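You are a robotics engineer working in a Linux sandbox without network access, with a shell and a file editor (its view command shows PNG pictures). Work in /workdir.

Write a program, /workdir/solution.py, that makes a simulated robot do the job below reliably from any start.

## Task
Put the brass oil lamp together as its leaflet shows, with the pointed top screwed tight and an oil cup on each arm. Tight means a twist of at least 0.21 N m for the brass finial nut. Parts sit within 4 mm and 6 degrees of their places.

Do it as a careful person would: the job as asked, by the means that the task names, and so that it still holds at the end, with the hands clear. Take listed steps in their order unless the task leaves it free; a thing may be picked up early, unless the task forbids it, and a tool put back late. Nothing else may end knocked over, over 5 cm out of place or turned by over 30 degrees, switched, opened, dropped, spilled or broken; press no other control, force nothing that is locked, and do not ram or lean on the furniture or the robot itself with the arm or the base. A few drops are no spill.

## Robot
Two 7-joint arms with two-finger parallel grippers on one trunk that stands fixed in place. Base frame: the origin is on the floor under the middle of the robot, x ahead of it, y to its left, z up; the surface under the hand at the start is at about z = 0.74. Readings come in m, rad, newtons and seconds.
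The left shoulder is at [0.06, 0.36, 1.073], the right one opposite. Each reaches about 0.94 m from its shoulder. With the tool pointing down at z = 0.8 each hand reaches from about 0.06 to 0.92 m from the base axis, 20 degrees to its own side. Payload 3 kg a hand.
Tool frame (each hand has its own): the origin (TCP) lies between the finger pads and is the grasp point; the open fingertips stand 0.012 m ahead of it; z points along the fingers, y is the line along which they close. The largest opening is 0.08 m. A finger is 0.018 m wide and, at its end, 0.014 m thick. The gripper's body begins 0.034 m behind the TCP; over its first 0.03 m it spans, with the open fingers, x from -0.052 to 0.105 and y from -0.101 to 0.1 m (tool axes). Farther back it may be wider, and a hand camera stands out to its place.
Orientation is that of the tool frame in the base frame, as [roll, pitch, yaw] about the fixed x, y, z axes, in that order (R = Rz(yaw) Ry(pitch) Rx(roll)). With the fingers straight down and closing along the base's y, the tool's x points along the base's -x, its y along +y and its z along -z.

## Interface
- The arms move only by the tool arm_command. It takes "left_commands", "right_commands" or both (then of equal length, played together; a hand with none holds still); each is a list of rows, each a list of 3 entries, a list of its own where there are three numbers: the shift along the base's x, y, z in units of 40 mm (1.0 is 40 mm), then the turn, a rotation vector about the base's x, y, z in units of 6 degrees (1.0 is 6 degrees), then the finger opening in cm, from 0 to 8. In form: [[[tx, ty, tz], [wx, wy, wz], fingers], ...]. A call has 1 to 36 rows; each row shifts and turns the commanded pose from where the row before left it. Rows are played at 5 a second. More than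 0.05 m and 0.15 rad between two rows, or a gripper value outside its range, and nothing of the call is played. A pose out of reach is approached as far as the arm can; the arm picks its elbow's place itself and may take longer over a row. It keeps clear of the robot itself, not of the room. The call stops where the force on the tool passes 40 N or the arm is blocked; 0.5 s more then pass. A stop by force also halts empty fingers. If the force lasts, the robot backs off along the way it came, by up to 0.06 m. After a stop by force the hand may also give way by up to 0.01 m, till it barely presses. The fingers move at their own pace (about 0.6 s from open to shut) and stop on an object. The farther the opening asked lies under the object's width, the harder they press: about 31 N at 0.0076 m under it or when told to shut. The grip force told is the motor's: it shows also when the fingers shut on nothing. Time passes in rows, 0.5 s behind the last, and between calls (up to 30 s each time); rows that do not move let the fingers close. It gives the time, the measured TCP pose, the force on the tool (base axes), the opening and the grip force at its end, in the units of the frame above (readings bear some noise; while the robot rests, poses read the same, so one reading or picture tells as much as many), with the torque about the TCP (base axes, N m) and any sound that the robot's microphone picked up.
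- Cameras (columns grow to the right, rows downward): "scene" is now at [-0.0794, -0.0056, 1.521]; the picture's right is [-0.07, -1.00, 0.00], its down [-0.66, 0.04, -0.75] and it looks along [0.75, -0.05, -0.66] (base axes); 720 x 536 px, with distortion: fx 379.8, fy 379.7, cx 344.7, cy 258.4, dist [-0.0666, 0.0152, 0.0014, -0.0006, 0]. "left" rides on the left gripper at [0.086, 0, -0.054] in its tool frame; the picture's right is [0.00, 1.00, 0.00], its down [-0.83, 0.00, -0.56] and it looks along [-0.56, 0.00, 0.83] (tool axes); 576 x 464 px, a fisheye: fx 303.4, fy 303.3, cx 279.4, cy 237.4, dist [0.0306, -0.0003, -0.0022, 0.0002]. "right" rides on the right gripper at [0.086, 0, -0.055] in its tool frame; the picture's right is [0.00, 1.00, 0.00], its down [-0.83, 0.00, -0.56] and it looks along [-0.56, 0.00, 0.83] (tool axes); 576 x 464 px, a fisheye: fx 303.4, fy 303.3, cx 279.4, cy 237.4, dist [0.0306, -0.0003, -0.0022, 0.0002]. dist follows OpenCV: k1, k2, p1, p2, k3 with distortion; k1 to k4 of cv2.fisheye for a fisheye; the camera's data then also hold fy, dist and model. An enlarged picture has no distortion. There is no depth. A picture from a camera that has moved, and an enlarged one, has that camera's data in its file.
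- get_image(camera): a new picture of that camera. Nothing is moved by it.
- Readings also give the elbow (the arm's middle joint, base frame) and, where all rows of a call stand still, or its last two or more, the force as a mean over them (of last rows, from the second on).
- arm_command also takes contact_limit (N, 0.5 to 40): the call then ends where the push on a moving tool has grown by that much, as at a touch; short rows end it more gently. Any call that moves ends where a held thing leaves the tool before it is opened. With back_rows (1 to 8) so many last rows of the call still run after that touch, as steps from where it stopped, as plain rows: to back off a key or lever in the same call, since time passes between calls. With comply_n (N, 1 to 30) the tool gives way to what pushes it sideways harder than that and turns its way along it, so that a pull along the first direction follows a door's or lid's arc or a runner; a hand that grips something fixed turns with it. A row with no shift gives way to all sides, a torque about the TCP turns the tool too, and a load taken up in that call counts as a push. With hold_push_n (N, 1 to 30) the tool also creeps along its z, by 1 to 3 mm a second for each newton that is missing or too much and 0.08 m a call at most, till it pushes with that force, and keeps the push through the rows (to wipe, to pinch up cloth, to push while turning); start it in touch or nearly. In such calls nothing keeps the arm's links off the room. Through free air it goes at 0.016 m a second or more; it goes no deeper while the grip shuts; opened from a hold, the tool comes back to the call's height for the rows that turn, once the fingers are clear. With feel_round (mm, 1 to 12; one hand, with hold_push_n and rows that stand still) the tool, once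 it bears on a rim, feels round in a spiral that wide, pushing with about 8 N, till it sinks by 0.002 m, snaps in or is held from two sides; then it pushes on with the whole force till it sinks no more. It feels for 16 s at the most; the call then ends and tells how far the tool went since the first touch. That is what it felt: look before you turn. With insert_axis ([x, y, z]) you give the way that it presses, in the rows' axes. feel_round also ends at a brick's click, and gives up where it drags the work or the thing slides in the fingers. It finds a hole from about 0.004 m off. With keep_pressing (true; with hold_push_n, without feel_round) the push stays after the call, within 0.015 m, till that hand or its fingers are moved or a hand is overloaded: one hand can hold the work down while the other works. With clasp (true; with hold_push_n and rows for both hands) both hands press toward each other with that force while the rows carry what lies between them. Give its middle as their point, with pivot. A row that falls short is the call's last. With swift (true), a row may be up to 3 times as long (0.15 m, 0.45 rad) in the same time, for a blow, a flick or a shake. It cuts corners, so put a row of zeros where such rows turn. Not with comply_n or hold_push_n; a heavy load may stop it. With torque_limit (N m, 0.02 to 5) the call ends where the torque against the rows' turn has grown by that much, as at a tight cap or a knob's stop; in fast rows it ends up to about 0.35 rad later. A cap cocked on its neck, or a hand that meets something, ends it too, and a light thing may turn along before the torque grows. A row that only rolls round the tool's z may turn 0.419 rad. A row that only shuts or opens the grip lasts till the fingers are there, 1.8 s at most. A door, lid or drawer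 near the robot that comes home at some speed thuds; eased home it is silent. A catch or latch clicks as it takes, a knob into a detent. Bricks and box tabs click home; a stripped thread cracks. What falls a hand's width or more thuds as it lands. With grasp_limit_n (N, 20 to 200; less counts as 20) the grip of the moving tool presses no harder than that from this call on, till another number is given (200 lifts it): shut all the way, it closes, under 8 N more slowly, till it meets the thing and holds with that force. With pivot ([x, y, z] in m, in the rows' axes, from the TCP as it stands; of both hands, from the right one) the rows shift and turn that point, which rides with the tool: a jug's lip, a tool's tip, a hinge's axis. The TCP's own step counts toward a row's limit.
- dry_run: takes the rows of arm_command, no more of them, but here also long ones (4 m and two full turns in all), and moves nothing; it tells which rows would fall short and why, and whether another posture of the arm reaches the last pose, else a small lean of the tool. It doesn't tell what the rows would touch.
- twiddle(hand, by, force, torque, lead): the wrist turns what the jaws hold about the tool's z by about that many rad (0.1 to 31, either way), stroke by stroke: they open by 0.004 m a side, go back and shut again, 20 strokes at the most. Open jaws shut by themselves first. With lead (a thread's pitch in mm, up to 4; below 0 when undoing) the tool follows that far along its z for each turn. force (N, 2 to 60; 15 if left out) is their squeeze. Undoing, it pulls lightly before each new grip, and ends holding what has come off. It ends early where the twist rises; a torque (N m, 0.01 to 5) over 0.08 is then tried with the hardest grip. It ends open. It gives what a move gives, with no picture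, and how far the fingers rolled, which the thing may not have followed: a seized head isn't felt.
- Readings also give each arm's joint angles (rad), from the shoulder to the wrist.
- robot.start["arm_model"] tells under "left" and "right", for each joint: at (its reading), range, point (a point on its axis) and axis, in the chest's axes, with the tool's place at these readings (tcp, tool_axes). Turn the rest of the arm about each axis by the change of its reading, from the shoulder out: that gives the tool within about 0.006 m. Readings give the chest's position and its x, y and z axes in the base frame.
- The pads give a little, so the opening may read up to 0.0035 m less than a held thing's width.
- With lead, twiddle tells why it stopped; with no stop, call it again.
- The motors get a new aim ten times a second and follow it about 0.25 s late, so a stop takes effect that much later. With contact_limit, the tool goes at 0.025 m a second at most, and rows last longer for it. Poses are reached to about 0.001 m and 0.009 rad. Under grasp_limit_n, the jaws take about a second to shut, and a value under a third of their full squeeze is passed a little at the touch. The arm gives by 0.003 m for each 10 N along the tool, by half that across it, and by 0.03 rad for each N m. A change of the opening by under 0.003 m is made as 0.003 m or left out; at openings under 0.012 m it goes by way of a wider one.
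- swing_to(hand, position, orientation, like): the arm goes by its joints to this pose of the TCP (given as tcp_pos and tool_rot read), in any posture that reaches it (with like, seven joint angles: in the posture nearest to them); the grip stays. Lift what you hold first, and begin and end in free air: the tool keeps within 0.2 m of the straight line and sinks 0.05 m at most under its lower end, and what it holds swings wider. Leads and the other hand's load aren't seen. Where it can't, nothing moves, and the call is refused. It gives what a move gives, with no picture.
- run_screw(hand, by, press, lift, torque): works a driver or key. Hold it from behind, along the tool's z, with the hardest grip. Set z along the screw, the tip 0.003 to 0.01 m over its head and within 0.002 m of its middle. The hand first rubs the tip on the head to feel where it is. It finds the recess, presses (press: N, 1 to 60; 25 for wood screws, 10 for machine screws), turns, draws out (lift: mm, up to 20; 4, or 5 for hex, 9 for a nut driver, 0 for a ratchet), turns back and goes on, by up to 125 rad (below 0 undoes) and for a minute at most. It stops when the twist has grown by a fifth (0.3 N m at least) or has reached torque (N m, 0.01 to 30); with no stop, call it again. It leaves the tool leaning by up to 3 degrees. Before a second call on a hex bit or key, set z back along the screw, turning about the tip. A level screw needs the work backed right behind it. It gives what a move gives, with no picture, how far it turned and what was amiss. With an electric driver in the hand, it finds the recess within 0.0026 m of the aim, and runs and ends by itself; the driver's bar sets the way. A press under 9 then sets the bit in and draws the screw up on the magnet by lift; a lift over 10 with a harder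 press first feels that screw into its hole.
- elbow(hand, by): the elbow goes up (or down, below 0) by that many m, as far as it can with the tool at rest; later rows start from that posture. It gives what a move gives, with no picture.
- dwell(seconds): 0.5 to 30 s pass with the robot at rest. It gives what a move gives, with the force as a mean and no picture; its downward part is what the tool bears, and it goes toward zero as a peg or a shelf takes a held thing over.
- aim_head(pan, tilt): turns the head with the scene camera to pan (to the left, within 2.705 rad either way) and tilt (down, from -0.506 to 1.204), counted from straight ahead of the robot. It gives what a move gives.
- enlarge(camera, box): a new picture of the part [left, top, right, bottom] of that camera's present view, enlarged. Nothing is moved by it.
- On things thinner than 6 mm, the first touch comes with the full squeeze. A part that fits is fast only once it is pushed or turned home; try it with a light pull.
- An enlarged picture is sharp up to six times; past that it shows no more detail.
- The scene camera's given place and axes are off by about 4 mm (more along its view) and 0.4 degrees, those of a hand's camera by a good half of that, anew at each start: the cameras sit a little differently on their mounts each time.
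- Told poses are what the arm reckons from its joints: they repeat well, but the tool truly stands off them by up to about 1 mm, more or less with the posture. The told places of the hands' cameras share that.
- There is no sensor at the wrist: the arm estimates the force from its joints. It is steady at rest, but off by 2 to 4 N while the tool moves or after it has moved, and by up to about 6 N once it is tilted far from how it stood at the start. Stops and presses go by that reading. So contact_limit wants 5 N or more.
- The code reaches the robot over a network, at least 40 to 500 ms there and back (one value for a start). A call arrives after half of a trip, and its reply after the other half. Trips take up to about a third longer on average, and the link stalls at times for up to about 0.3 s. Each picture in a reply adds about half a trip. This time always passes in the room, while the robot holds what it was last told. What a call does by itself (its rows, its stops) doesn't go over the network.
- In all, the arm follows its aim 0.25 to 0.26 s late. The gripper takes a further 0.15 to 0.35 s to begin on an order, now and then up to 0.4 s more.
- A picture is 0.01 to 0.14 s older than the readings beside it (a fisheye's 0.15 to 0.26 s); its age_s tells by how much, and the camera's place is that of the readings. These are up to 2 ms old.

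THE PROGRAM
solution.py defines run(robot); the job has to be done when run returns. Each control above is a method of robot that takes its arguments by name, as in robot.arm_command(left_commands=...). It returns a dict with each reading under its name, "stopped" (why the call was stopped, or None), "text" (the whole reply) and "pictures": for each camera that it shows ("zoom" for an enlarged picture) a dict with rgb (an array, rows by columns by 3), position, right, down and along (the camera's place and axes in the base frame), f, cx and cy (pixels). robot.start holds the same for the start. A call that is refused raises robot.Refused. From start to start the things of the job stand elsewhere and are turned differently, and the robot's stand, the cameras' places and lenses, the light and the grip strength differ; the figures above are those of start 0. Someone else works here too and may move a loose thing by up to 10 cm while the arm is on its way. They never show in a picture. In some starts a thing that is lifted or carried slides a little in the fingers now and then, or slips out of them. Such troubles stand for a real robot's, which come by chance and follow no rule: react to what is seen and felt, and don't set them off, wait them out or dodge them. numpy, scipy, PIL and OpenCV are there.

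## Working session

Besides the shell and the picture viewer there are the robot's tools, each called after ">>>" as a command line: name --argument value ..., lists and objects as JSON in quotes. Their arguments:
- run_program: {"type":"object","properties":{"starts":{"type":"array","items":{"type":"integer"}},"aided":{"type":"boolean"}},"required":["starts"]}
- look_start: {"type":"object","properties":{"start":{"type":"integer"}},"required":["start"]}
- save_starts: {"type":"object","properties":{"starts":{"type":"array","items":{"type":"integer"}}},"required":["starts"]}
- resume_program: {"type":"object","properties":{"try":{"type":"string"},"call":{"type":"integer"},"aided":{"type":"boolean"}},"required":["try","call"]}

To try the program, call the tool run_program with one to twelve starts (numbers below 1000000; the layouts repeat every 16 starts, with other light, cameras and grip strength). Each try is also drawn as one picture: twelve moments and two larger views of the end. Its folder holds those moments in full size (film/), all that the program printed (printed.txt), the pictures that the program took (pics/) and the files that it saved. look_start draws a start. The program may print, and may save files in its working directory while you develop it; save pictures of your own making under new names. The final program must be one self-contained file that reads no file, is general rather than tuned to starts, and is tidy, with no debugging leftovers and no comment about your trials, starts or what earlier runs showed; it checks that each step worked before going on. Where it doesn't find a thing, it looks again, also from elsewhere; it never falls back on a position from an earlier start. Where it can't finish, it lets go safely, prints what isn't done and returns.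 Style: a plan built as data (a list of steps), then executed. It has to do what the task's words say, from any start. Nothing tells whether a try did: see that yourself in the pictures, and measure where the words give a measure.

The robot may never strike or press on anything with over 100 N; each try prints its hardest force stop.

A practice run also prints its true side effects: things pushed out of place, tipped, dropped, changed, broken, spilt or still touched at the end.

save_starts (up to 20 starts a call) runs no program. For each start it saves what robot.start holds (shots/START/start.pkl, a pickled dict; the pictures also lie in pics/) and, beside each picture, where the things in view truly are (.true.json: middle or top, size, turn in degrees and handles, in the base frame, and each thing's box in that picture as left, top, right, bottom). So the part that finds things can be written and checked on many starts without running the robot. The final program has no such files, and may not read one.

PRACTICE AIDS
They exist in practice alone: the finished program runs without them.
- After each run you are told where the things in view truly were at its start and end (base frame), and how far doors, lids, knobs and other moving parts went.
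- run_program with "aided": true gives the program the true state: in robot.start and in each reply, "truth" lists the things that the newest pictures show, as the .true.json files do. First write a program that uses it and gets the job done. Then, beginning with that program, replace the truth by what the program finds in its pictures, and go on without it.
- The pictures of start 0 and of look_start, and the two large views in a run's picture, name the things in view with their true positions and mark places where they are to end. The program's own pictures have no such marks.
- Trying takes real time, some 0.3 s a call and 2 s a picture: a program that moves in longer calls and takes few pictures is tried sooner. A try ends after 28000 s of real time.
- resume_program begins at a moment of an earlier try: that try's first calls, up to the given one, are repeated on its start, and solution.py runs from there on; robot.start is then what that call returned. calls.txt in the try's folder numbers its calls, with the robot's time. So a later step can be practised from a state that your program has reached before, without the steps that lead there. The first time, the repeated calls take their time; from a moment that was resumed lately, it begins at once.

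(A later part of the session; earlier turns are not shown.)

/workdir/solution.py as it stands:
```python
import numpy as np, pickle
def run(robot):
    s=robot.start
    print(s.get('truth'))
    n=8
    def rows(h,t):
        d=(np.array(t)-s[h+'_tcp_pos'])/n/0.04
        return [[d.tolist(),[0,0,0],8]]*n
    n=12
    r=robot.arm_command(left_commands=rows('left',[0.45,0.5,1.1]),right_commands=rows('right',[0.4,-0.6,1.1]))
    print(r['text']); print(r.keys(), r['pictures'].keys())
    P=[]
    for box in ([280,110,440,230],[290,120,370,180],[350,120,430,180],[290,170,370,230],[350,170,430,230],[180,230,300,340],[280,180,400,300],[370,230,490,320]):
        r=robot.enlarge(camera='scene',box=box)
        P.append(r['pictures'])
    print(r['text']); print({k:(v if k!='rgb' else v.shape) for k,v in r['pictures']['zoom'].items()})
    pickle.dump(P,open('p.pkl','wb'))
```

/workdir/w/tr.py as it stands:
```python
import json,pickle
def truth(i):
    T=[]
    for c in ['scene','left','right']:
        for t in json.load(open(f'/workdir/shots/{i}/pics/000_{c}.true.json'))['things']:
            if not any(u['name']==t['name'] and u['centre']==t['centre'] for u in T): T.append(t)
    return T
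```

View /workdir/w/z0.png

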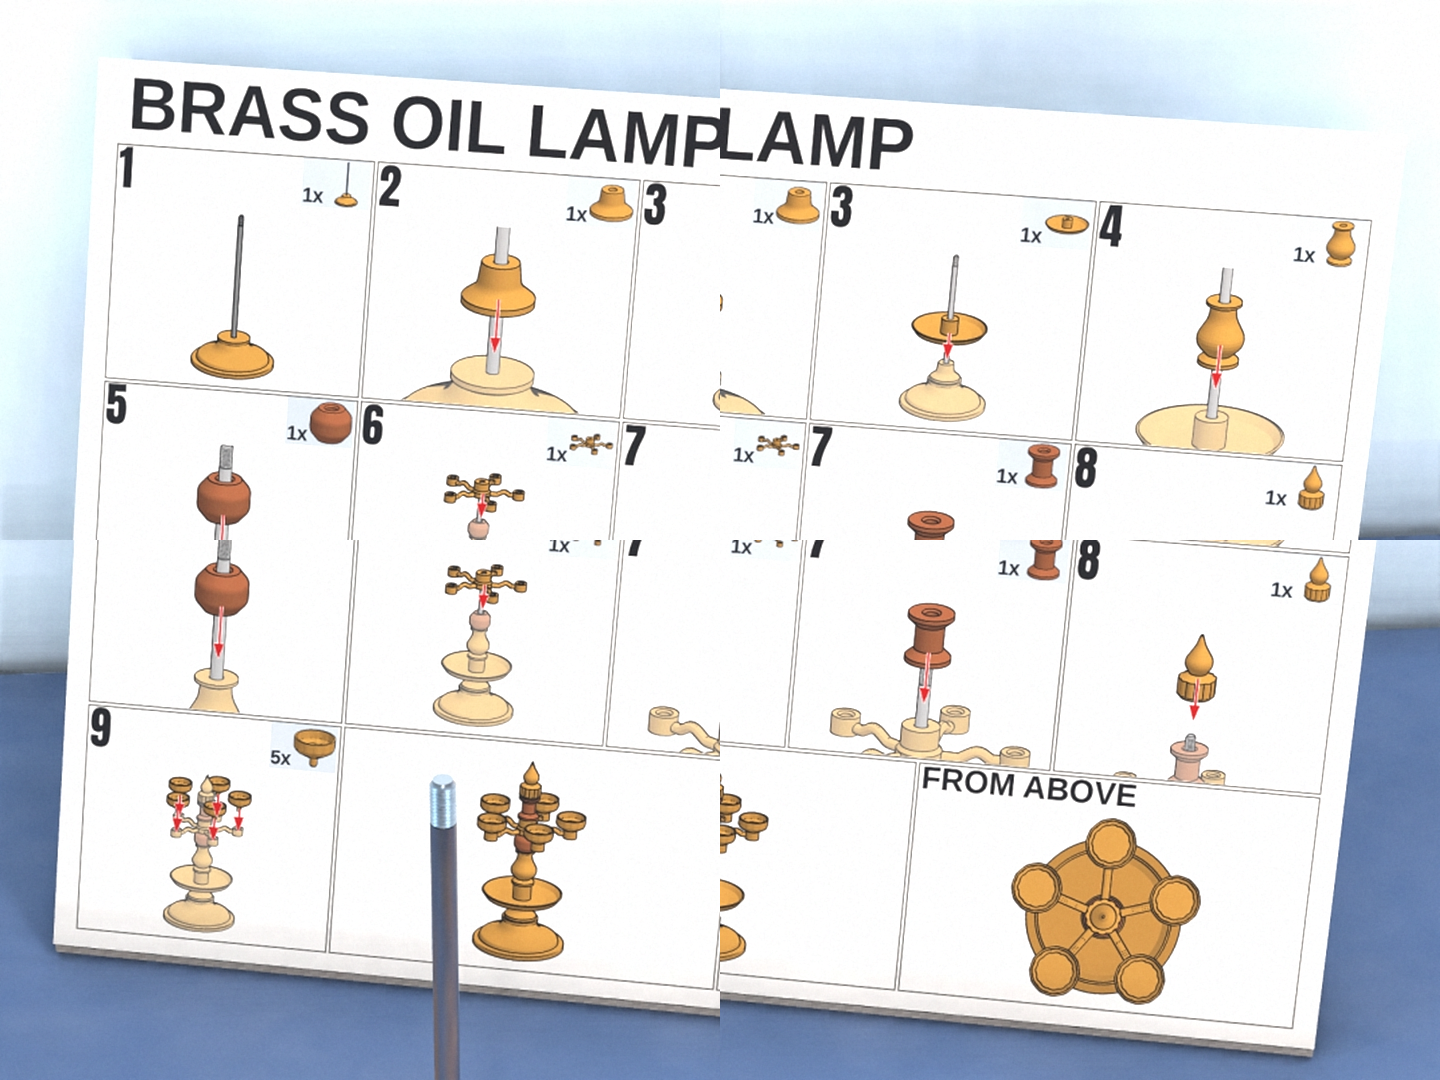

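View /workdir/w/z1.png

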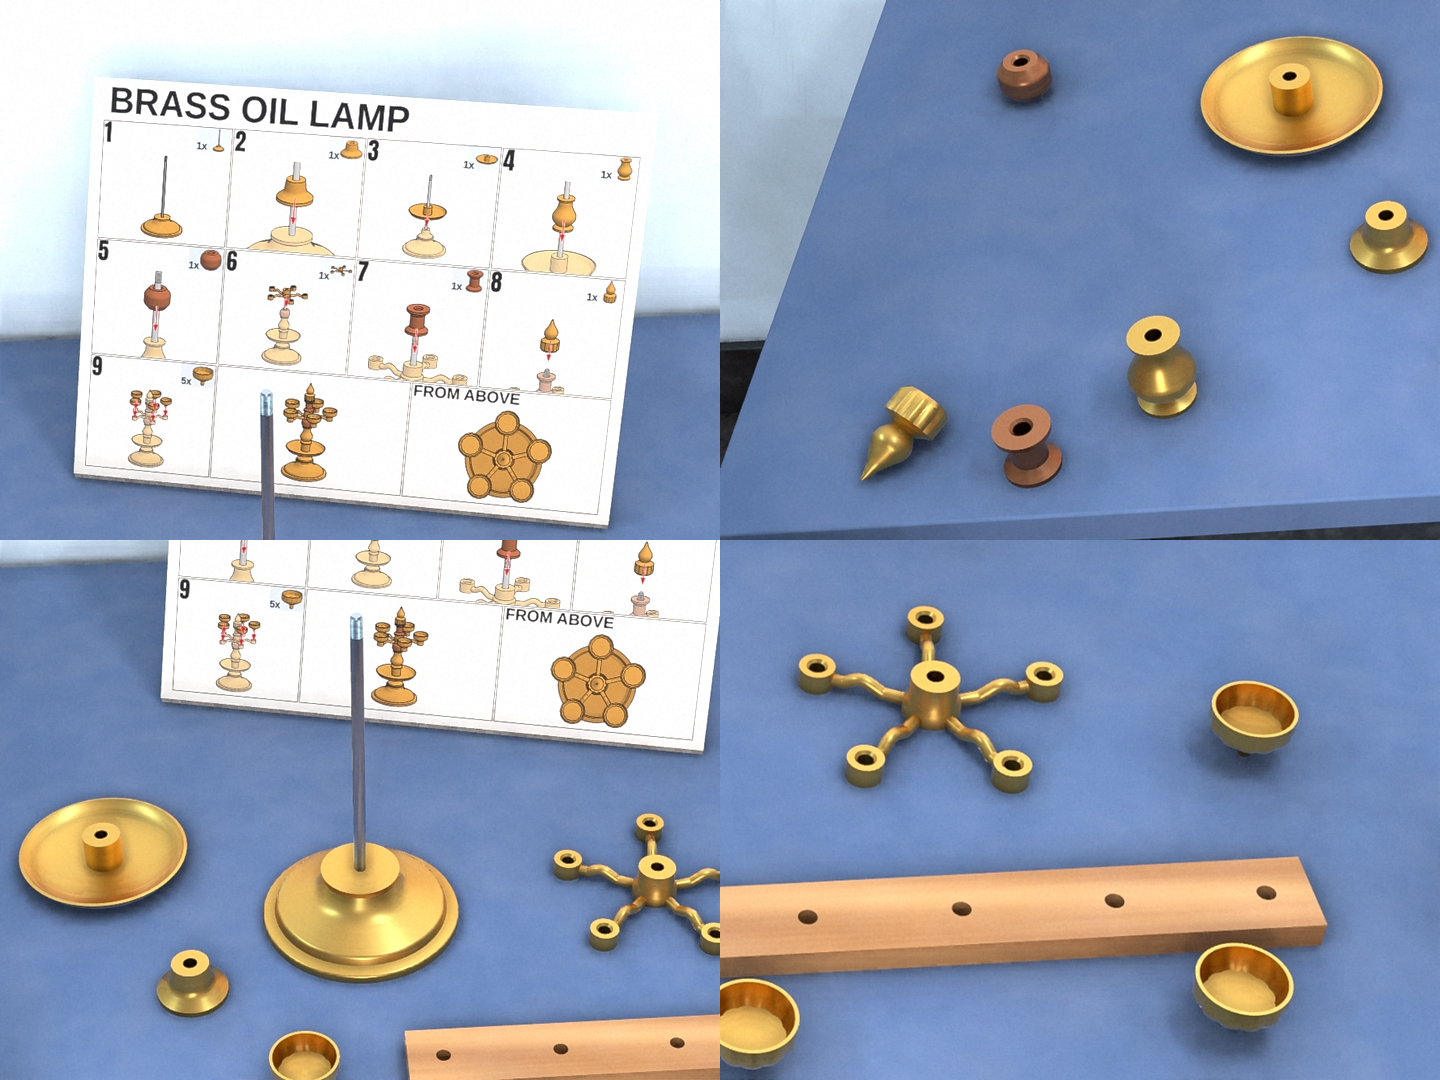

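View /workdir/runs/002_start0/film.png

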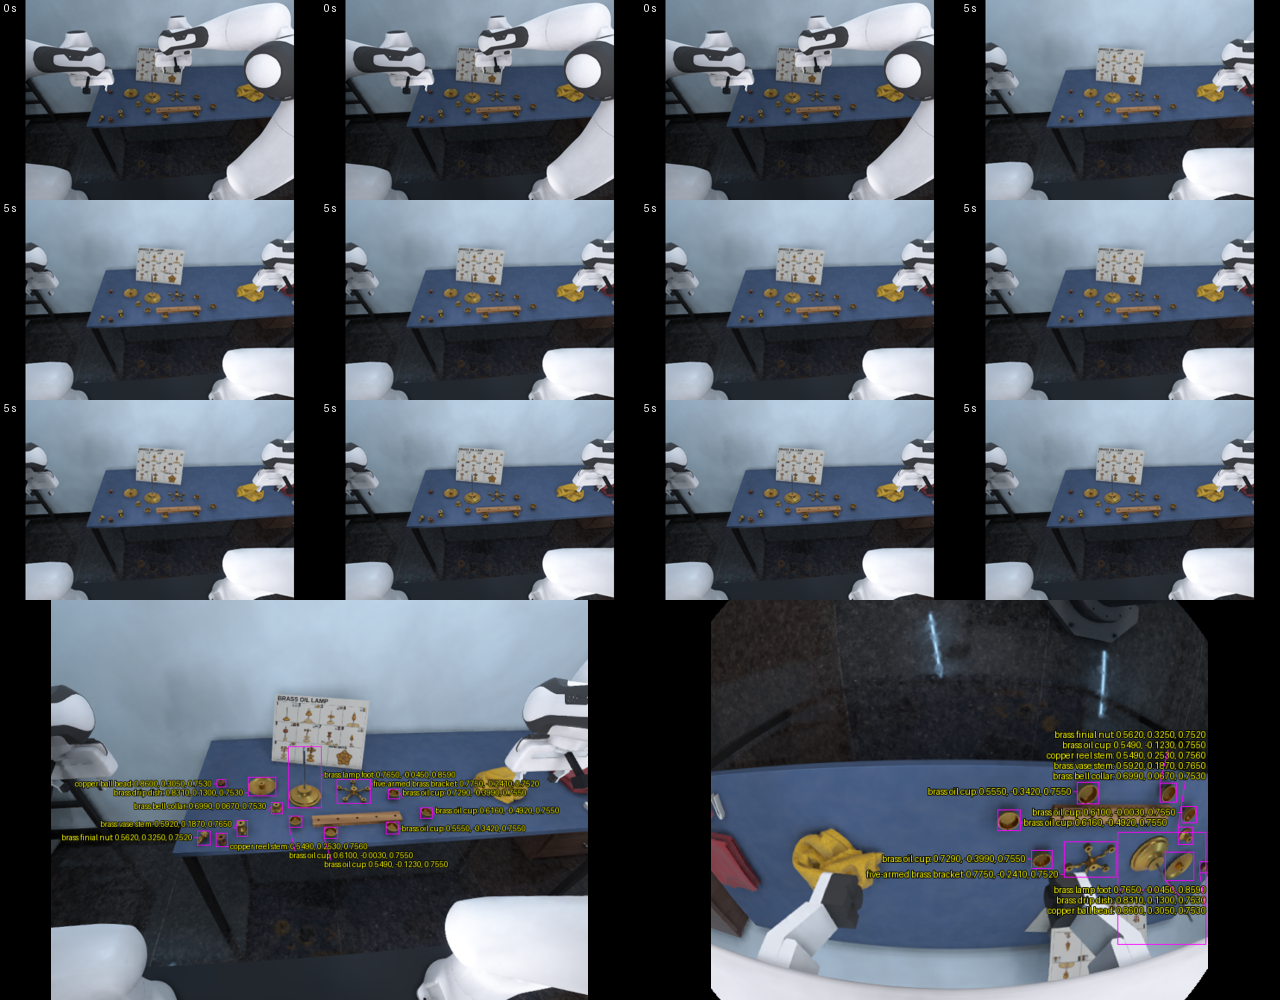

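>>> save_starts --starts '[16,17,18,19,20,21,22,23,25,34,39,50,1002,1003,20007,20009]'

```text
shots/16: start.pkl, pics/000_scene.true.json, pics/000_right.true.json, pics/000_left.true.json
shots/17: start.pkl, pics/000_scene.true.json, pics/000_right.true.json, pics/000_left.true.json
shots/18: start.pkl, pics/000_scene.true.json, pics/000_right.true.json, pics/000_left.true.json
shots/19: start.pkl, pics/000_scene.true.json, pics/000_right.true.json, pics/000_left.true.json
shots/20: start.pkl, pics/000_scene.true.json, pics/000_right.true.json, pics/000_left.true.json
shots/21: start.pkl, pics/000_scene.true.json, pics/000_right.true.json, pics/000_left.true.json
shots/22: start.pkl, pics/000_scene.true.json, pics/000_right.true.json, pics/000_left.true.json
shots/23: start.pkl, pics/000_scene.true.json, pics/000_right.true.json, pics/000_left.true.json
shots/25: start.pkl, pics/000_scene.true.json, pics/000_right.true.json, pics/000_left.true.json
shots/34: start.pkl, pics/000_scene.true.json, pics/000_right.true.json, pics/000_left.true.json
shots/39: start.pkl, pics/000_scene.true.json, pics/000_right.true.json, pics/000_left.true.json
shots/50: start.pkl, pics/000_scene.true.json, pics/000_right.true.json, pics/000_left.true.json
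shots/1002: start.pkl, pics/000_scene.true.json, pics/000_right.true.json, pics/000_left.true.json
shots/1003: start.pkl, pics/000_scene.true.json, pics/000_right.true.json, pics/000_left.true.json
shots/20007: start.pkl, pics/000_scene.true.json, pics/000_right.true.json, pics/000_left.true.json
shots/20009: start.pkl, pics/000_scene.true.json, pics/000_right.true.json, pics/000_left.true.json
```

```bash
cd /workdir/w; python3 -c "
from tr import *
import numpy as np,cv2,os
L=sorted(int(x) for x in os.listdir('../shots'))
for i in L:
    d=pickle.load(open(f'../shots/{i}/start.pkl','rb'))
    s='%d(%d) f%.0f %s hf %.0f '%(i,i%16,d['pictures']['scene']['f'],d['pictures']['scene']['position'].round(2),d['pictures']['left']['f'])
    for t in truth(i):
        if any(k in t['name'] for k in ['foot','finial','leaflet']): s+=' %s %s %s'%(t['name'][-6:],t['centre'],t['yaw'])
    print(s)
ims=[cv2.resize(pickle.load(open(f'../shots/{i}/start.pkl','rb'))['pictures']['scene']['rgb'],(360,268),interpolation=cv2.INTER_AREA) for i in L[16:]]
cv2.imwrite('a.png',np.vstack([np.hstack(ims[k*4:k*4+4]) for k in range(4)])[:,:,::-1])
"
```

```text
0(0) f380 [-0.08 -0.01  1.52] hf 303  p foot [0.765, -0.045, 0.859] 180.0 al nut [0.562, 0.325, 0.752] 144.0
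1(1) f379 [-0.08 -0.    1.52] hf 303  p foot [0.765, -0.045, 0.859] 180.0 al nut [0.82, 0.222, 0.752] 78.0
2(2) f374 [-0.08 -0.    1.52] hf 303  p foot [0.793, -0.156, 0.859] 135.0 al nut [0.638, 0.232, 0.752] 135.0
3(3) f334 [-0.08 -0.01  1.52] hf 303  p foot [0.794, -0.062, 0.859] -174.0 al nut [0.654, 0.186, 0.752] 176.0
4(4) f327 [-0.08 -0.01  1.52] hf 303  p foot [0.8, -0.068, 0.859] -87.0 al nut [0.713, 0.235, 0.752] 111.0
5(5) f310 [-0.08 -0.    1.52] hf 303  p foot [0.75, -0.057, 0.859] -69.0 al nut [0.562, 0.226, 0.752] -147.0 eaflet [0.975, -0.136, 0.873] -88.0
6(6) f357 [-0.08 -0.02  1.53] hf 303  p foot [0.749, -0.07, 0.859] 169.0 al nut [0.858, 0.239, 0.752] 78.0
7(7) f327 [-0.08 -0.    1.52] hf 303  p foot [0.753, 0.053, 0.859] -160.0 al nut [0.943, 0.28, 0.752] 78.0
8(8) f390 [-0.08 -0.01  1.52] hf 303  p foot [0.78, -0.029, 0.859] 96.0 al nut [0.763, 0.107, 0.752] -109.0
9(9) f340 [-0.08  0.01  1.52] hf 303  p foot [0.748, 0.014, 0.859] -1.0 al nut [0.741, 0.317, 0.752] 128.0
10(10) f332 [-0.08 -0.01  1.52] hf 303  p foot [0.76, -0.094, 0.859] -177.0 al nut [0.631, 0.168, 0.752] -150.0
11(11) f334 [-0.08 -0.    1.52] hf 303  p foot [0.754, 0.064, 0.859] 173.0 al nut [0.74, 0.428, 0.752] -158.0
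12(12) f323 [-0.08 -0.01  1.52] hf 303  p foot [0.735, -0.005, 0.859] 179.0 al nut [0.551, 0.226, 0.752] -169.0
13(13) f362 [-0.08 -0.    1.52] hf 303  p foot [0.776, -0.076, 0.859] 92.0 al nut [0.691, 0.284, 0.752] 146.0
14(14) f379 [-0.08 -0.01  1.52] hf 303  p foot [0.781, -0.106, 0.859] 90.0 al nut [0.748, 0.237, 0.752] 137.0
15(15) f406 [-0.08 -0.01  1.52] hf 303  p foot [0.744, -0.074, 0.859] 84.0 al nut [0.766, 0.089, 0.752] 117.0
16(0) f333 [-0.08 -0.01  1.52] hf 303  p foot [0.765, -0.045, 0.859] 180.0 al nut [0.562, 0.325, 0.752] 144.0
17(1) f379 [-0.08 -0.    1.52] hf 303  p foot [0.765, -0.045, 0.859] 180.0 al nut [0.82, 0.222, 0.752] 78.0
18(2) f382 [-0.08 -0.    1.52] hf 303  p foot [0.792, -0.156, 0.859] 135.0 al nut [0.638, 0.232, 0.752] 135.0
19(3) f338 [-0.08 -0.01  1.52] hf 303  p foot [0.794, -0.063, 0.859] -174.0 al nut [0.654, 0.185, 0.752] 176.0
20(4) f344 [-0.08 -0.    1.52] hf 303  p foot [0.8, -0.068, 0.859] -87.0 al nut [0.713, 0.235, 0.752] 111.0
21(5) f405 [-0.08 -0.01  1.52] hf 303  p foot [0.75, -0.057, 0.859] -69.0 al nut [0.562, 0.226, 0.752] -147.0
22(6) f323 [-0.08 -0.01  1.52] hf 303  p foot [0.749, -0.069, 0.859] 169.0 al nut [0.858, 0.24, 0.752] 78.0
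23(7) f348 [-0.08 -0.    1.52] hf 303  p foot [0.753, 0.054, 0.859] -160.0 al nut [0.943, 0.28, 0.752] 78.0
25(9) f415 [-0.08 -0.    1.52] hf 303  p foot [0.748, 0.014, 0.859] -1.0 al nut [0.741, 0.317, 0.752] 128.0
34(2) f368 [-0.08 -0.    1.52] hf 303  p foot [0.793, -0.156, 0.859] 135.0 al nut [0.638, 0.232, 0.752] 135.0
39(7) f335 [-0.08 -0.    1.52] hf 303  p foot [0.753, 0.053, 0.859] -160.0 al nut [0.943, 0.28, 0.752] 78.0
50(2) f379 [-0.08 -0.    1.52] hf 303  p foot [0.793, -0.156, 0.859] 135.0 al nut [0.638, 0.232, 0.752] 135.0
1002(10) f341 [-0.08 -0.01  1.52] hf 303  p foot [0.76, -0.093, 0.859] -177.0 al nut [0.631, 0.168, 0.752] -150.0
1003(11) f400 [-0.08  0.01  1.52] hf 303  p foot [0.754, 0.064, 0.859] 173.0 al nut [0.74, 0.428, 0.752] -158.0 eaflet [0.994, -0.143, 0.873] -94.0
20007(7) f322 [-0.08 -0.    1.52] hf 303  p foot [0.753, 0.053, 0.859] -160.0 al nut [0.943, 0.28, 0.752] 78.0
20009(9) f393 [-0.08  0.    1.52] hf 303  p foot [0.748, 0.014, 0.859] -1.0 al nut [0.741, 0.317, 0.752] 128.0 eaflet [1.047, -0.138, 0.873] -75.0
```

View /workdir/w/a.png

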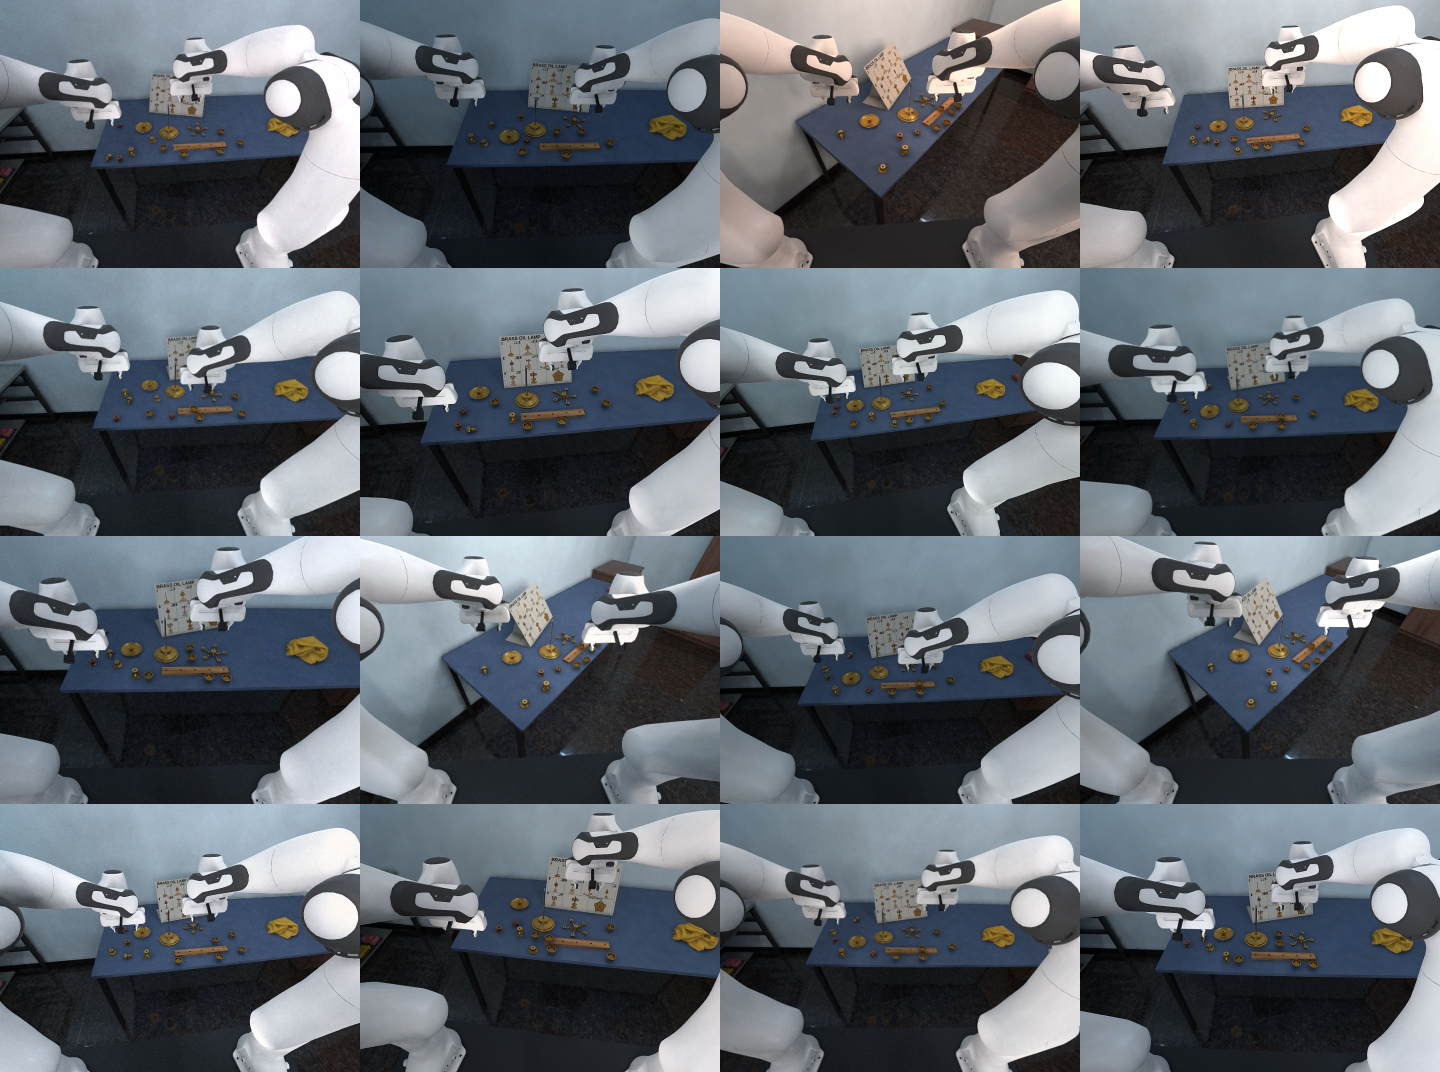

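```bash
cd /workdir; cat > w/base0.py <<'E'
import numpy as np, pickle, time, cv2
from scipy.spatial.transform import Rotation as Rot
def RZ(a): return Rot.from_rotvec([0,0,a]).as_matrix()
def RY(a): return Rot.from_rotvec([0,a,0]).as_matrix()
def RX(a): return Rot.from_rotvec([a,0,0]).as_matrix()
DOWN=np.diag([-1.,1,-1])
def ori(yaw,tilt=0): return RZ(np.radians(yaw))@RY(-np.radians(tilt))@DOWN
def proj(c,P):
    d=np.atleast_2d(P)-c['position']; x,y,z=d@c['right'],d@c['down'],d@c['along']
    m=c.get('model')
    if m=='fisheye':
        r=np.hypot(x,y); t=np.arctan2(r,z); k=c['dist']; td=t*(1+k[0]*t**2+k[1]*t**4+k[2]*t**6+k[3]*t**8); a,b=x*td/r,y*td/r
    else:
        a,b=x/z,y/z
        if m=='radial':
            k=c['dist']; r2=a*a+b*b; g=1+k[0]*r2+k[1]*r2**2
            a,b=a*g+2*k[2]*a*b+k[3]*(r2+2*a*a),b*g+k[2]*(r2+2*b*b)+2*k[3]*a*b
    return np.c_[c['f']*a+c['cx'],c.get('fy',c['f'])*b+c['cy']]
class B:
    def __init__(s,robot):
        s.r=robot; s.s=dict(robot.start); s.g={h:(8 if s.s[h+'_finger_gap']>0.078 else (0 if s.s[h+'_grip_force']>5 else s.s[h+'_finger_gap']*100)) for h in ('left','right')}; s.P=[]; s.cam=dict(robot.start['pictures'])
    def call(s,n,**k):
        r=getattr(s.r,n)(**k); s.s.update(r)
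        if r['stopped']: print('STOP',n,r['stopped'])
        return r
    def pose(s,h): return np.array(s.s[h+'_tcp_pos']),Rot.from_euler('xyz',s.s[h+'_tool_rot']).as_matrix()
    def st(s,h,tag=''): print(tag,'t',s.s['time_s'],*[s.s[h+'_'+k] for k in ('tcp_pos','tool_rot','contact_force','ft_torque','finger_gap','grip_force')])
    def go(s,h,p=None,R=None,g=None,step=0.04,**k):
        p0,R0=s.pose(h); p=p0 if p is None else np.array(p); R=R0 if R is None else R
        if g is not None: s.g[h]=g
        d=p-p0; w=Rot.from_matrix(R@R0.T).as_rotvec()
        n=int(max(1,np.ceil(np.linalg.norm(d)/step),np.ceil(np.linalg.norm(w)/0.13)))
        rows=[[(d/n/0.04).tolist(),(np.degrees(w)/n/6).tolist(),s.g[h]]]*n
        for i in range(0,n,36):
            r=s.call('arm_command',**{h+'_commands':rows[i:i+36]},**k)
            if r['stopped']: break
        return r
    def grip(s,h,g,**k):
        s.g[h]=g
        return s.call('arm_command',**{h+'_commands':[[[0,0,0],[0,0,0],g]]*3},**k)
    def swing(s,h,p,R,**k):
        return s.call('swing_to',hand=h,position=list(map(float,p)),orientation=Rot.from_matrix(R).as_euler('xyz').tolist(),**k)
    def keep(s,tag,p,cam):
        p=dict(p); p['tag']=tag; p['cam']=cam; p['state']={k:v for k,v in s.s.items() if k not in('pictures','arm_model')}; s.P.append(p); return p
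    def img(s,cam,tag=''):
        r=s.call('get_image',camera=cam); s.cam[cam]=r['pictures'][cam]; return s.keep(tag,r['pictures'][cam],cam)
    def zoom(s,cam,P,half,tag=''):
        c=s.cam[cam]; u=proj(c,np.array(P))[0]
        r=s.call('enlarge',camera=cam,box=[int(u[0]-half),int(u[1]-half*.75),int(u[0]+half),int(u[1]+half*.75)])
        return s.keep(tag,r['pictures']['zoom'],cam)
    def save(s): pickle.dump(s.P,open('p.pkl','wb'))
    def true(s,n): return [t for t in s.s['truth'] if n in t['name']]
def run(robot):
    b=B(robot)
    try: main(b)
    finally: b.save()
E
cat > w/e1.py <<'E'
def main(b):
    T={t['name']:t for t in b.s['truth'][::-1]}
    b.go('right',[0.4,-0.55,1.1])
    h='left'
    C=b.cam['scene']['position']
    H=np.array([0.45,0.0,1.12]); v=(H-C)/np.linalg.norm(H-C)
    z=np.array([0,-1.,0]); z-=v*(z@v); z/=np.linalg.norm(z)
    Rs=np.c_[np.cross(v,z),v,z]
    b.go(h,H,Rs); b.st(h); print(b.s['left_joint angles'])
    b.zoom('scene',H-0.09*z,130,'hand side')
    b.zoom('scene',H-0.02*z,50,'hand side')
    b.go(h,H,Rs@RZ(np.pi/2),g=4); b.st(h); print(b.s['left_joint angles'])
    b.zoom('scene',H-0.09*z,130,'hand front')
    b.zoom('scene',H-0.02*z,50,'hand front')
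    for n,zz in [('brass bell collar',0.767),('brass drip dish',0.765),('brass vase stem',0.775),('copper reel stem',0.77),('brass oil cup',0.77)]:
        c=np.array(T[n]['centre']); c[2]=zz
        R=ori(0,8 if 'dish' in n else 0)
        b.go(h,[0.55,0.2,1.05],R,g=6)
        b.go(h,c+[0,0,0.08],R); b.go(h,c+[0,0,0.08],R); b.img(h,n+' above');b.go(h,c,R,step=0.02); b.st(h,n)
        b.grip(h,0); b.st(h,'gripped')
        b.go(h,c+[0,0,0.1]); b.img(h,n+' held'); b.st(h,'lifted')
        b.go(h,[0.55,0.2,1.05])
        Q=ori(0).T@R
        b.go(h,H,Rs@Q); b.zoom('scene',H+0.01*z,70 if 'dish' in n else 35,n+' side')
        b.go(h,H,Rs@RX(0.8)@Q); b.zoom('scene',H+0.01*z,70 if 'dish' in n else 35,n+' under')
        b.go(h,[0.55,0.2,1.05],R)
        b.go(h,c+[0,0,0.08],R); b.go(h,c,R,step=0.01); r=b.grip(h,6); b.go(h,c+[0,0,0.1])
    print(r['text'])
E
cat w/base0.py w/e1.py > solution.py
```

```text
(no output)
```

>>> run_program --starts '[0]' --aided true

```text
start 0: the program ran to its end; ended at 174 s after 97 calls; force stops 0; side effects: none; picture: runs/004_start0/film.png
truly, at the start (base frame, m): brass lamp foot middle [0.765, -0.045, 0.859], turned 180.0 degrees; brass bell collar middle [0.699, 0.067, 0.753], turned 27.0 degrees; brass drip dish middle [0.831, 0.13, 0.753], turned -160.0 degrees; brass vase stem middle [0.592, 0.187, 0.765], turned -59.0 degrees; copper ball bead middle [0.86, 0.305, 0.753], turned -3.0 degrees; five-armed brass bracket middle [0.775, -0.241, 0.752], turned -25.0 degrees; copper reel stem middle [0.549, 0.253, 0.756], turned 105.0 degrees; brass oil cup middle [0.61, -0.003, 0.755], turned -160.0 degrees; brass oil cup middle [0.555, -0.342, 0.755], turned 90.0 degrees; brass oil cup middle [0.549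, -0.123, 0.755], turned 147.0 degrees; brass oil cup middle [0.616, -0.492, 0.755], turned -25.0 degrees; brass oil cup middle [0.729, -0.399, 0.755], turned 37.0 degrees; brass finial nut middle [0.562, 0.325, 0.752], turned 144.0 degrees; drilled cup rail middle [0.62, -0.231, 0.747], turned -90.0 degrees
truly, at the end (base frame, m): brass lamp foot middle [0.765, -0.045, 0.859], turned 180.0 degrees; brass bell collar middle [0.699, 0.066, 0.753], turned 22.0 degrees; brass drip dish middle [0.831, 0.129, 0.753], turned -158.0 degrees; brass vase stem middle [0.592, 0.186, 0.765], turned -68.0 degrees; copper ball bead middle [0.86, 0.305, 0.753], turned -3.0 degrees; five-armed brass bracket middle [0.775, -0.241, 0.752], turned -25.0 degrees; copper reel stem middle [0.549, 0.253, 0.756], turned 113.0 degrees; brass oil cup middle [0.61, -0.003, 0.755], turned -162.0 degrees; brass oil cup middle [0.555, -0.342, 0.755], turned 90.0 degrees; brass oil cup middle [0.549, -0.123, 0.755], turned 147.0 degrees; brass oil cup middle [0.616, -0.492, 0.755], turned -25.0 degrees; brass oil cup middle [0.729, -0.399, 0.755], turned 37.0 degrees; brass finial nut middle [0.562, 0.325, 0.752], turned 144.0 degrees; drilled cup rail middle [0.62, -0.231, 0.747], turned -90.0 degrees
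6991, 0.0674, 0.7672] [3.14, 0.0, 3.136] [1.2, 0.9, -1.2] [-0.09, -0.08, -0.18] 0.0248 30.8
lifted t 24.5 [0.6984, 0.067, 0.8667] [3.14, -0.002, 3.136] [0.8, 0.5, -2.4] [-0.19, 0.06, -0.15] 0.0248 31.5
brass drip dish t 53.0 [0.8311, 0.1295, 0.7651] [-3.141, 0.139, -3.142] [-0.6, 0.5, -0.6] [-0.17, -0.03, -0.04] 0.0598 0.1
gripped t 54.6 [0.8307, 0.1297, 0.7661] [-3.141, 0.141, -3.142] [-0.3, 0.6, -1.4] [-0.04, -0.16, -0.24] 0.0238 31.2
lifted t 55.8 [0.8302, 0.1302, 0.8631] [-3.141, 0.137, -3.142] [-0.5, 0.2, -4.6] [0.03, -0.24, 0.01] 0.0238 30.9
brass vase stem t 87.1 [0.5923, 0.1871, 0.7744] [3.14, -0.003, 3.134] [0.5, 0.8, -0.6] [-0.11, 0.07, -0.12] 0.0598 0.0
gripped t 88.9 [0.5939, 0.1867, 0.7804] [-3.14, 0.007, 3.135] [-1.6, 1.6, 10.9] [-0.16, -0.02, -0.19] 0.0272 31.4
lifted t 90.2 [0.5904, 0.1871, 0.8683] [3.14, -0.002, 3.135] [0.0, -0.1, -2.9] [0.09, -0.12, -0.07] 0.0258 31.0
copper reel stem t 118.4 [0.5488, 0.2526, 0.7697] [-3.14, 0.0, -3.14] [0.4, 0.6, -0.2] [-0.07, -0.01, -0.35] 0.0598 0.1
gripped t 121.0 [0.5488, 0.2525, 0.7702] [-3.14, 0.002, 3.141] [0.2, 1.2, -1.7] [-0.13, -0.07, -0.22] 0.0272 30.9
lifted t 122.2 [0.549, 0.2538, 0.8708] [-3.14, 0.002, 3.141] [-0.1, -0.3, -2.3] [0.12, -0.1, -0.35] 0.0272 31.5
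brass oil cup t 150.3 [0.6098, -0.0036, 0.7702] [-3.141, 0.0, 3.142] [0.0, 0.7, -0.7] [0.04, -0.06, -0.2] 0.0602 0.1
gripped t 152.5 [0.6098, -0.0033, 0.7702] [3.137, 0.0, 3.136] [-0.7, 0.1, -1.3] [0.14, -0.19, -0.24] 0.0405 30.1
lifted t 153.7 [0.6093, -0.0029, 0.8693] [3.135, -0.002, 3.134] [-0.3, 0.9, -1.7] [0.0, -0.22, -0.25] 0.0405 31.3
time_s: 172.4
left_tcp_pos: [0.6103, -0.0035, 0.7702]
left_tool_rot: [3.136, -0.004, 3.138]
left_contact_force: [0.0, 0.8, -1.1]
left_mean force: [-0.12, 0.78, -0.9]
left_ft_torque: [0.02, -0.06, -0.2]
left_finger_gap: 0.0605
left_grip_force: 0.1
left_joint angles: [1.497, 1.347, -1.173, 1.641, 1.351, 1.169, -0.056]
left_elbow: [0.159, 0.0511, 1.112]
right_tcp_pos: [0.4015, -0.5492, 1.0999]
right_tool_rot: [-3.142, 0.002, -3.142]
right_contact_force: [-1.4, 0.0, 0.0]
right_mean force: [-1.55, -0.09, 0.08]
right_ft_torque: [0.0, -0.21, 0.11]
right_finger_gap: 0.0799
right_grip_force: 0.0
right_joint angles: [-0.106, -0.545, -0.354, 2.498, -0.197, 1.166, -0.335]
right_elbow: [-0.0398, -0.3781, 1.383]
left joints allow a turn about the tool's z of: [3.665, -2.094]
chest position: [-0.0001, -0.0002, 1.0728]
chest axes: [[1.0, 0.0, 0.0], [0.0, 1.0, 0.0], [0.0, 0.0, 1.0]]
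head pan, tilt: [-0.066, 0.728]
```

```bash
cd /workdir; head -8 runs/004_start0/printed.txt; cat > w/mont.py <<'E'
import pickle,sys,numpy as np,cv2
def mont(ims,tags,cols,w,out='/workdir/w/a.png'):
    h=int(w*0.77); L=[]
    for im,t in zip(ims,tags):
        s=min(w/im.shape[1],h/im.shape[0]); a=cv2.resize(im,None,fx=s,fy=s,interpolation=cv2.INTER_AREA if s<1 else cv2.INTER_CUBIC)[:h,:w]
        c=np.zeros((h,w,3),np.uint8); c[:a.shape[0],:a.shape[1]]=a
        cv2.putText(c,str(t),(4,14),0,0.45,(255,0,255),1); L.append(c)
    while len(L)%cols: L.append(L[0]*0)
    cv2.imwrite(out,np.vstack([np.hstack(L[i:i+cols]) for i in range(0,len(L),cols)])[:,:,::-1])
if __name__=='__main__':
    import glob
    P=pickle.load(open(glob.glob('/workdir/runs/'+sys.argv[1]+'*/p.pkl')[0],'rb'))
    if len(sys.argv)==2: print([(i,p['tag']) for i,p in enumerate(P)]); sys.exit()
    I=list(eval(sys.argv[2],{'n':len(P)})); cols=int(sys.argv[3]); w=int(sys.argv[4]) if len(sys.argv)>4 else 1400//cols
    mont([P[i]['rgb'] for i in I],[f"{i} {P[i]['tag']}" for i in I],cols,w)
E
python3 w/mont.py 004; python3 w/mont.py 004 'range(4)' 2
```

```text
 t 7.2 [0.4488, -0.0005, 1.1204] [-1.585, 0.927, 3.138] [-2.8, 1.3, -1.6] [-0.14, 0.28, 0.04] 0.0799 0.0
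[0.808, -0.169, -0.356, 2.506, 1.866, 1.199, -1.77]
 t 10.9 [0.4504, -0.0003, 1.1199] [1.581, 0.653, 0.016] [-3.0, 0.8, -1.2] [-0.03, 0.04, -0.03] 0.0401 0.0
[0.738, -0.162, -0.29, 2.503, 1.871, 1.211, -3.33]
brass bell collar t 21.2 [0.6991, 0.067, 0.7671] [-3.138, 0.0, -3.14] [-0.2, 0.7, -0.5] [-0.13, -0.08, 0.02] 0.0598 0.0
gripped t 23.2 [0.6991, 0.0674, 0.7672] [3.14, 0.0, 3.136] [1.2, 0.9, -1.2] [-0.09, -0.08, -0.18] 0.0248 30.8
lifted t 24.5 [0.6984, 0.067, 0.8667] [3.14, -0.002, 3.136] [0.8, 0.5, -2.4] [-0.19, 0.06, -0.15] 0.0248 31.5
brass drip dish t 53.0 [0.8311, 0.1295, 0.7651] [-3.141, 0.139, -3.142] [-0.6, 0.5, -0.6] [-0.17, -0.03, -0.04] 0.0598 0.1
[(0, 'hand side'), (1, 'hand side'), (2, 'hand front'), (3, 'hand front'), (4, 'brass bell collar above'), (5, 'brass bell collar held'), (6, 'brass bell collar side'), (7, 'brass bell collar under'), (8, 'brass drip dish above'), (9, 'brass drip dish held'), (10, 'brass drip dish side'), (11, 'brass drip dish under'), (12, 'brass vase stem above'), (13, 'brass vase stem held'), (14, 'brass vase stem side'), (15, 'brass vase stem under'), (16, 'copper reel stem above'), (17, 'copper reel stem held'), (18, 'copper reel stem side'), (19, 'copper reel stem under'), (20, 'brass oil cup above'), (21, 'brass oil cup held'), (22, 'brass oil cup side'), (23, 'brass oil cup under')]
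```

View /workdir/w/a.png

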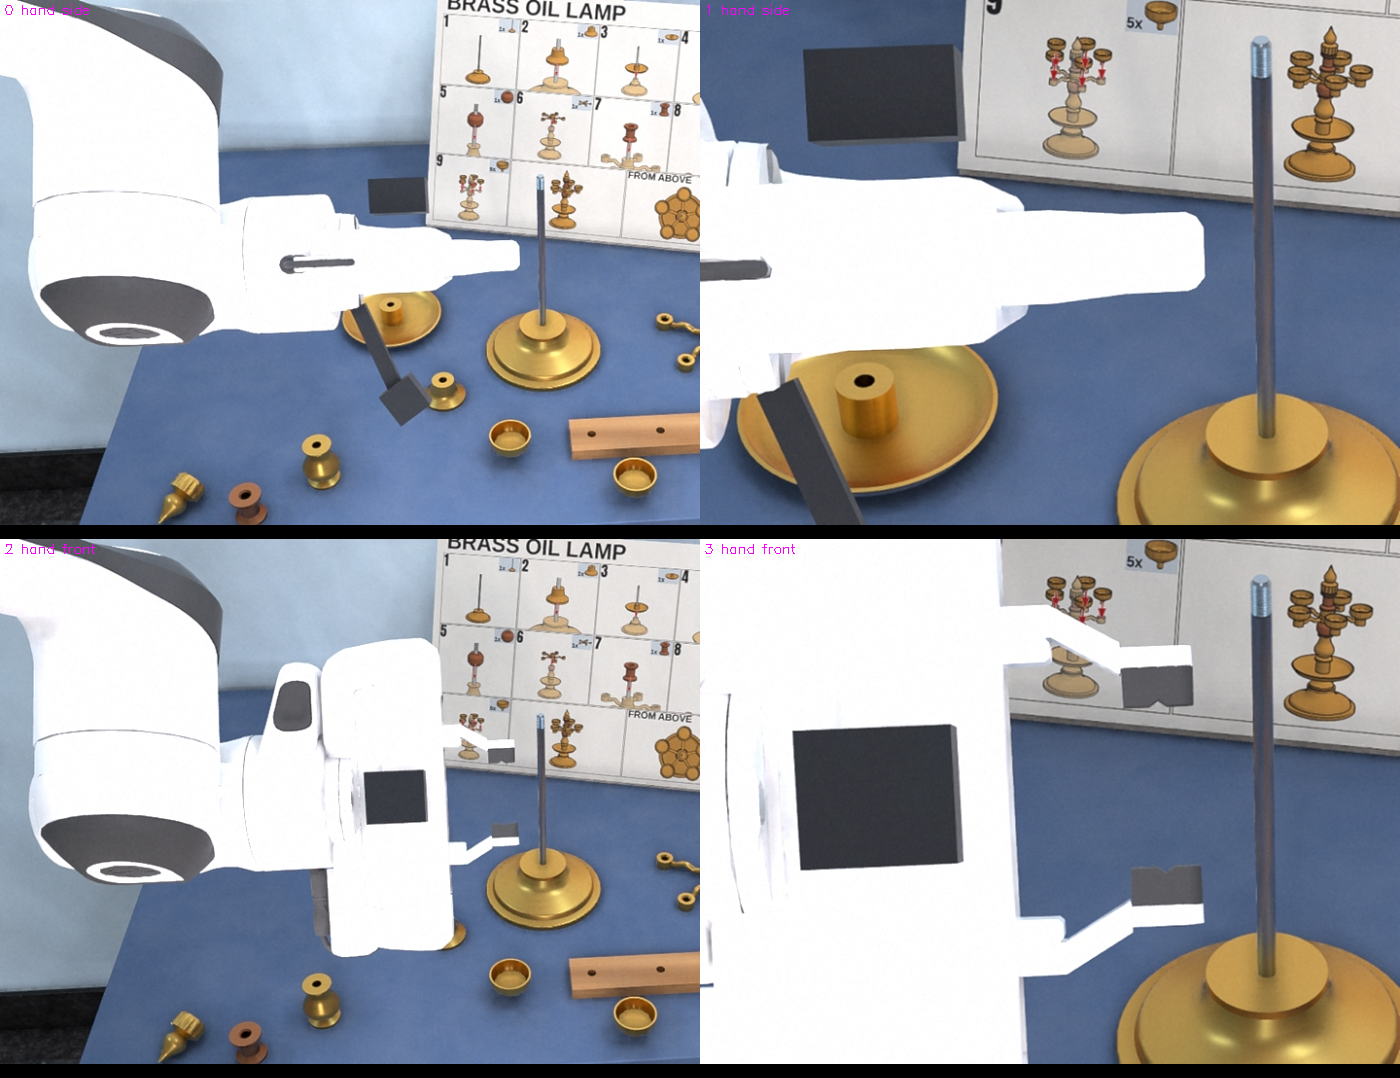

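```bash
cd /workdir; python3 w/mont.py 004 '[4,5,6,7,8,9,10,11,13,14,15,17,18,19,21,22]' 4
```

```text
(no output)
```

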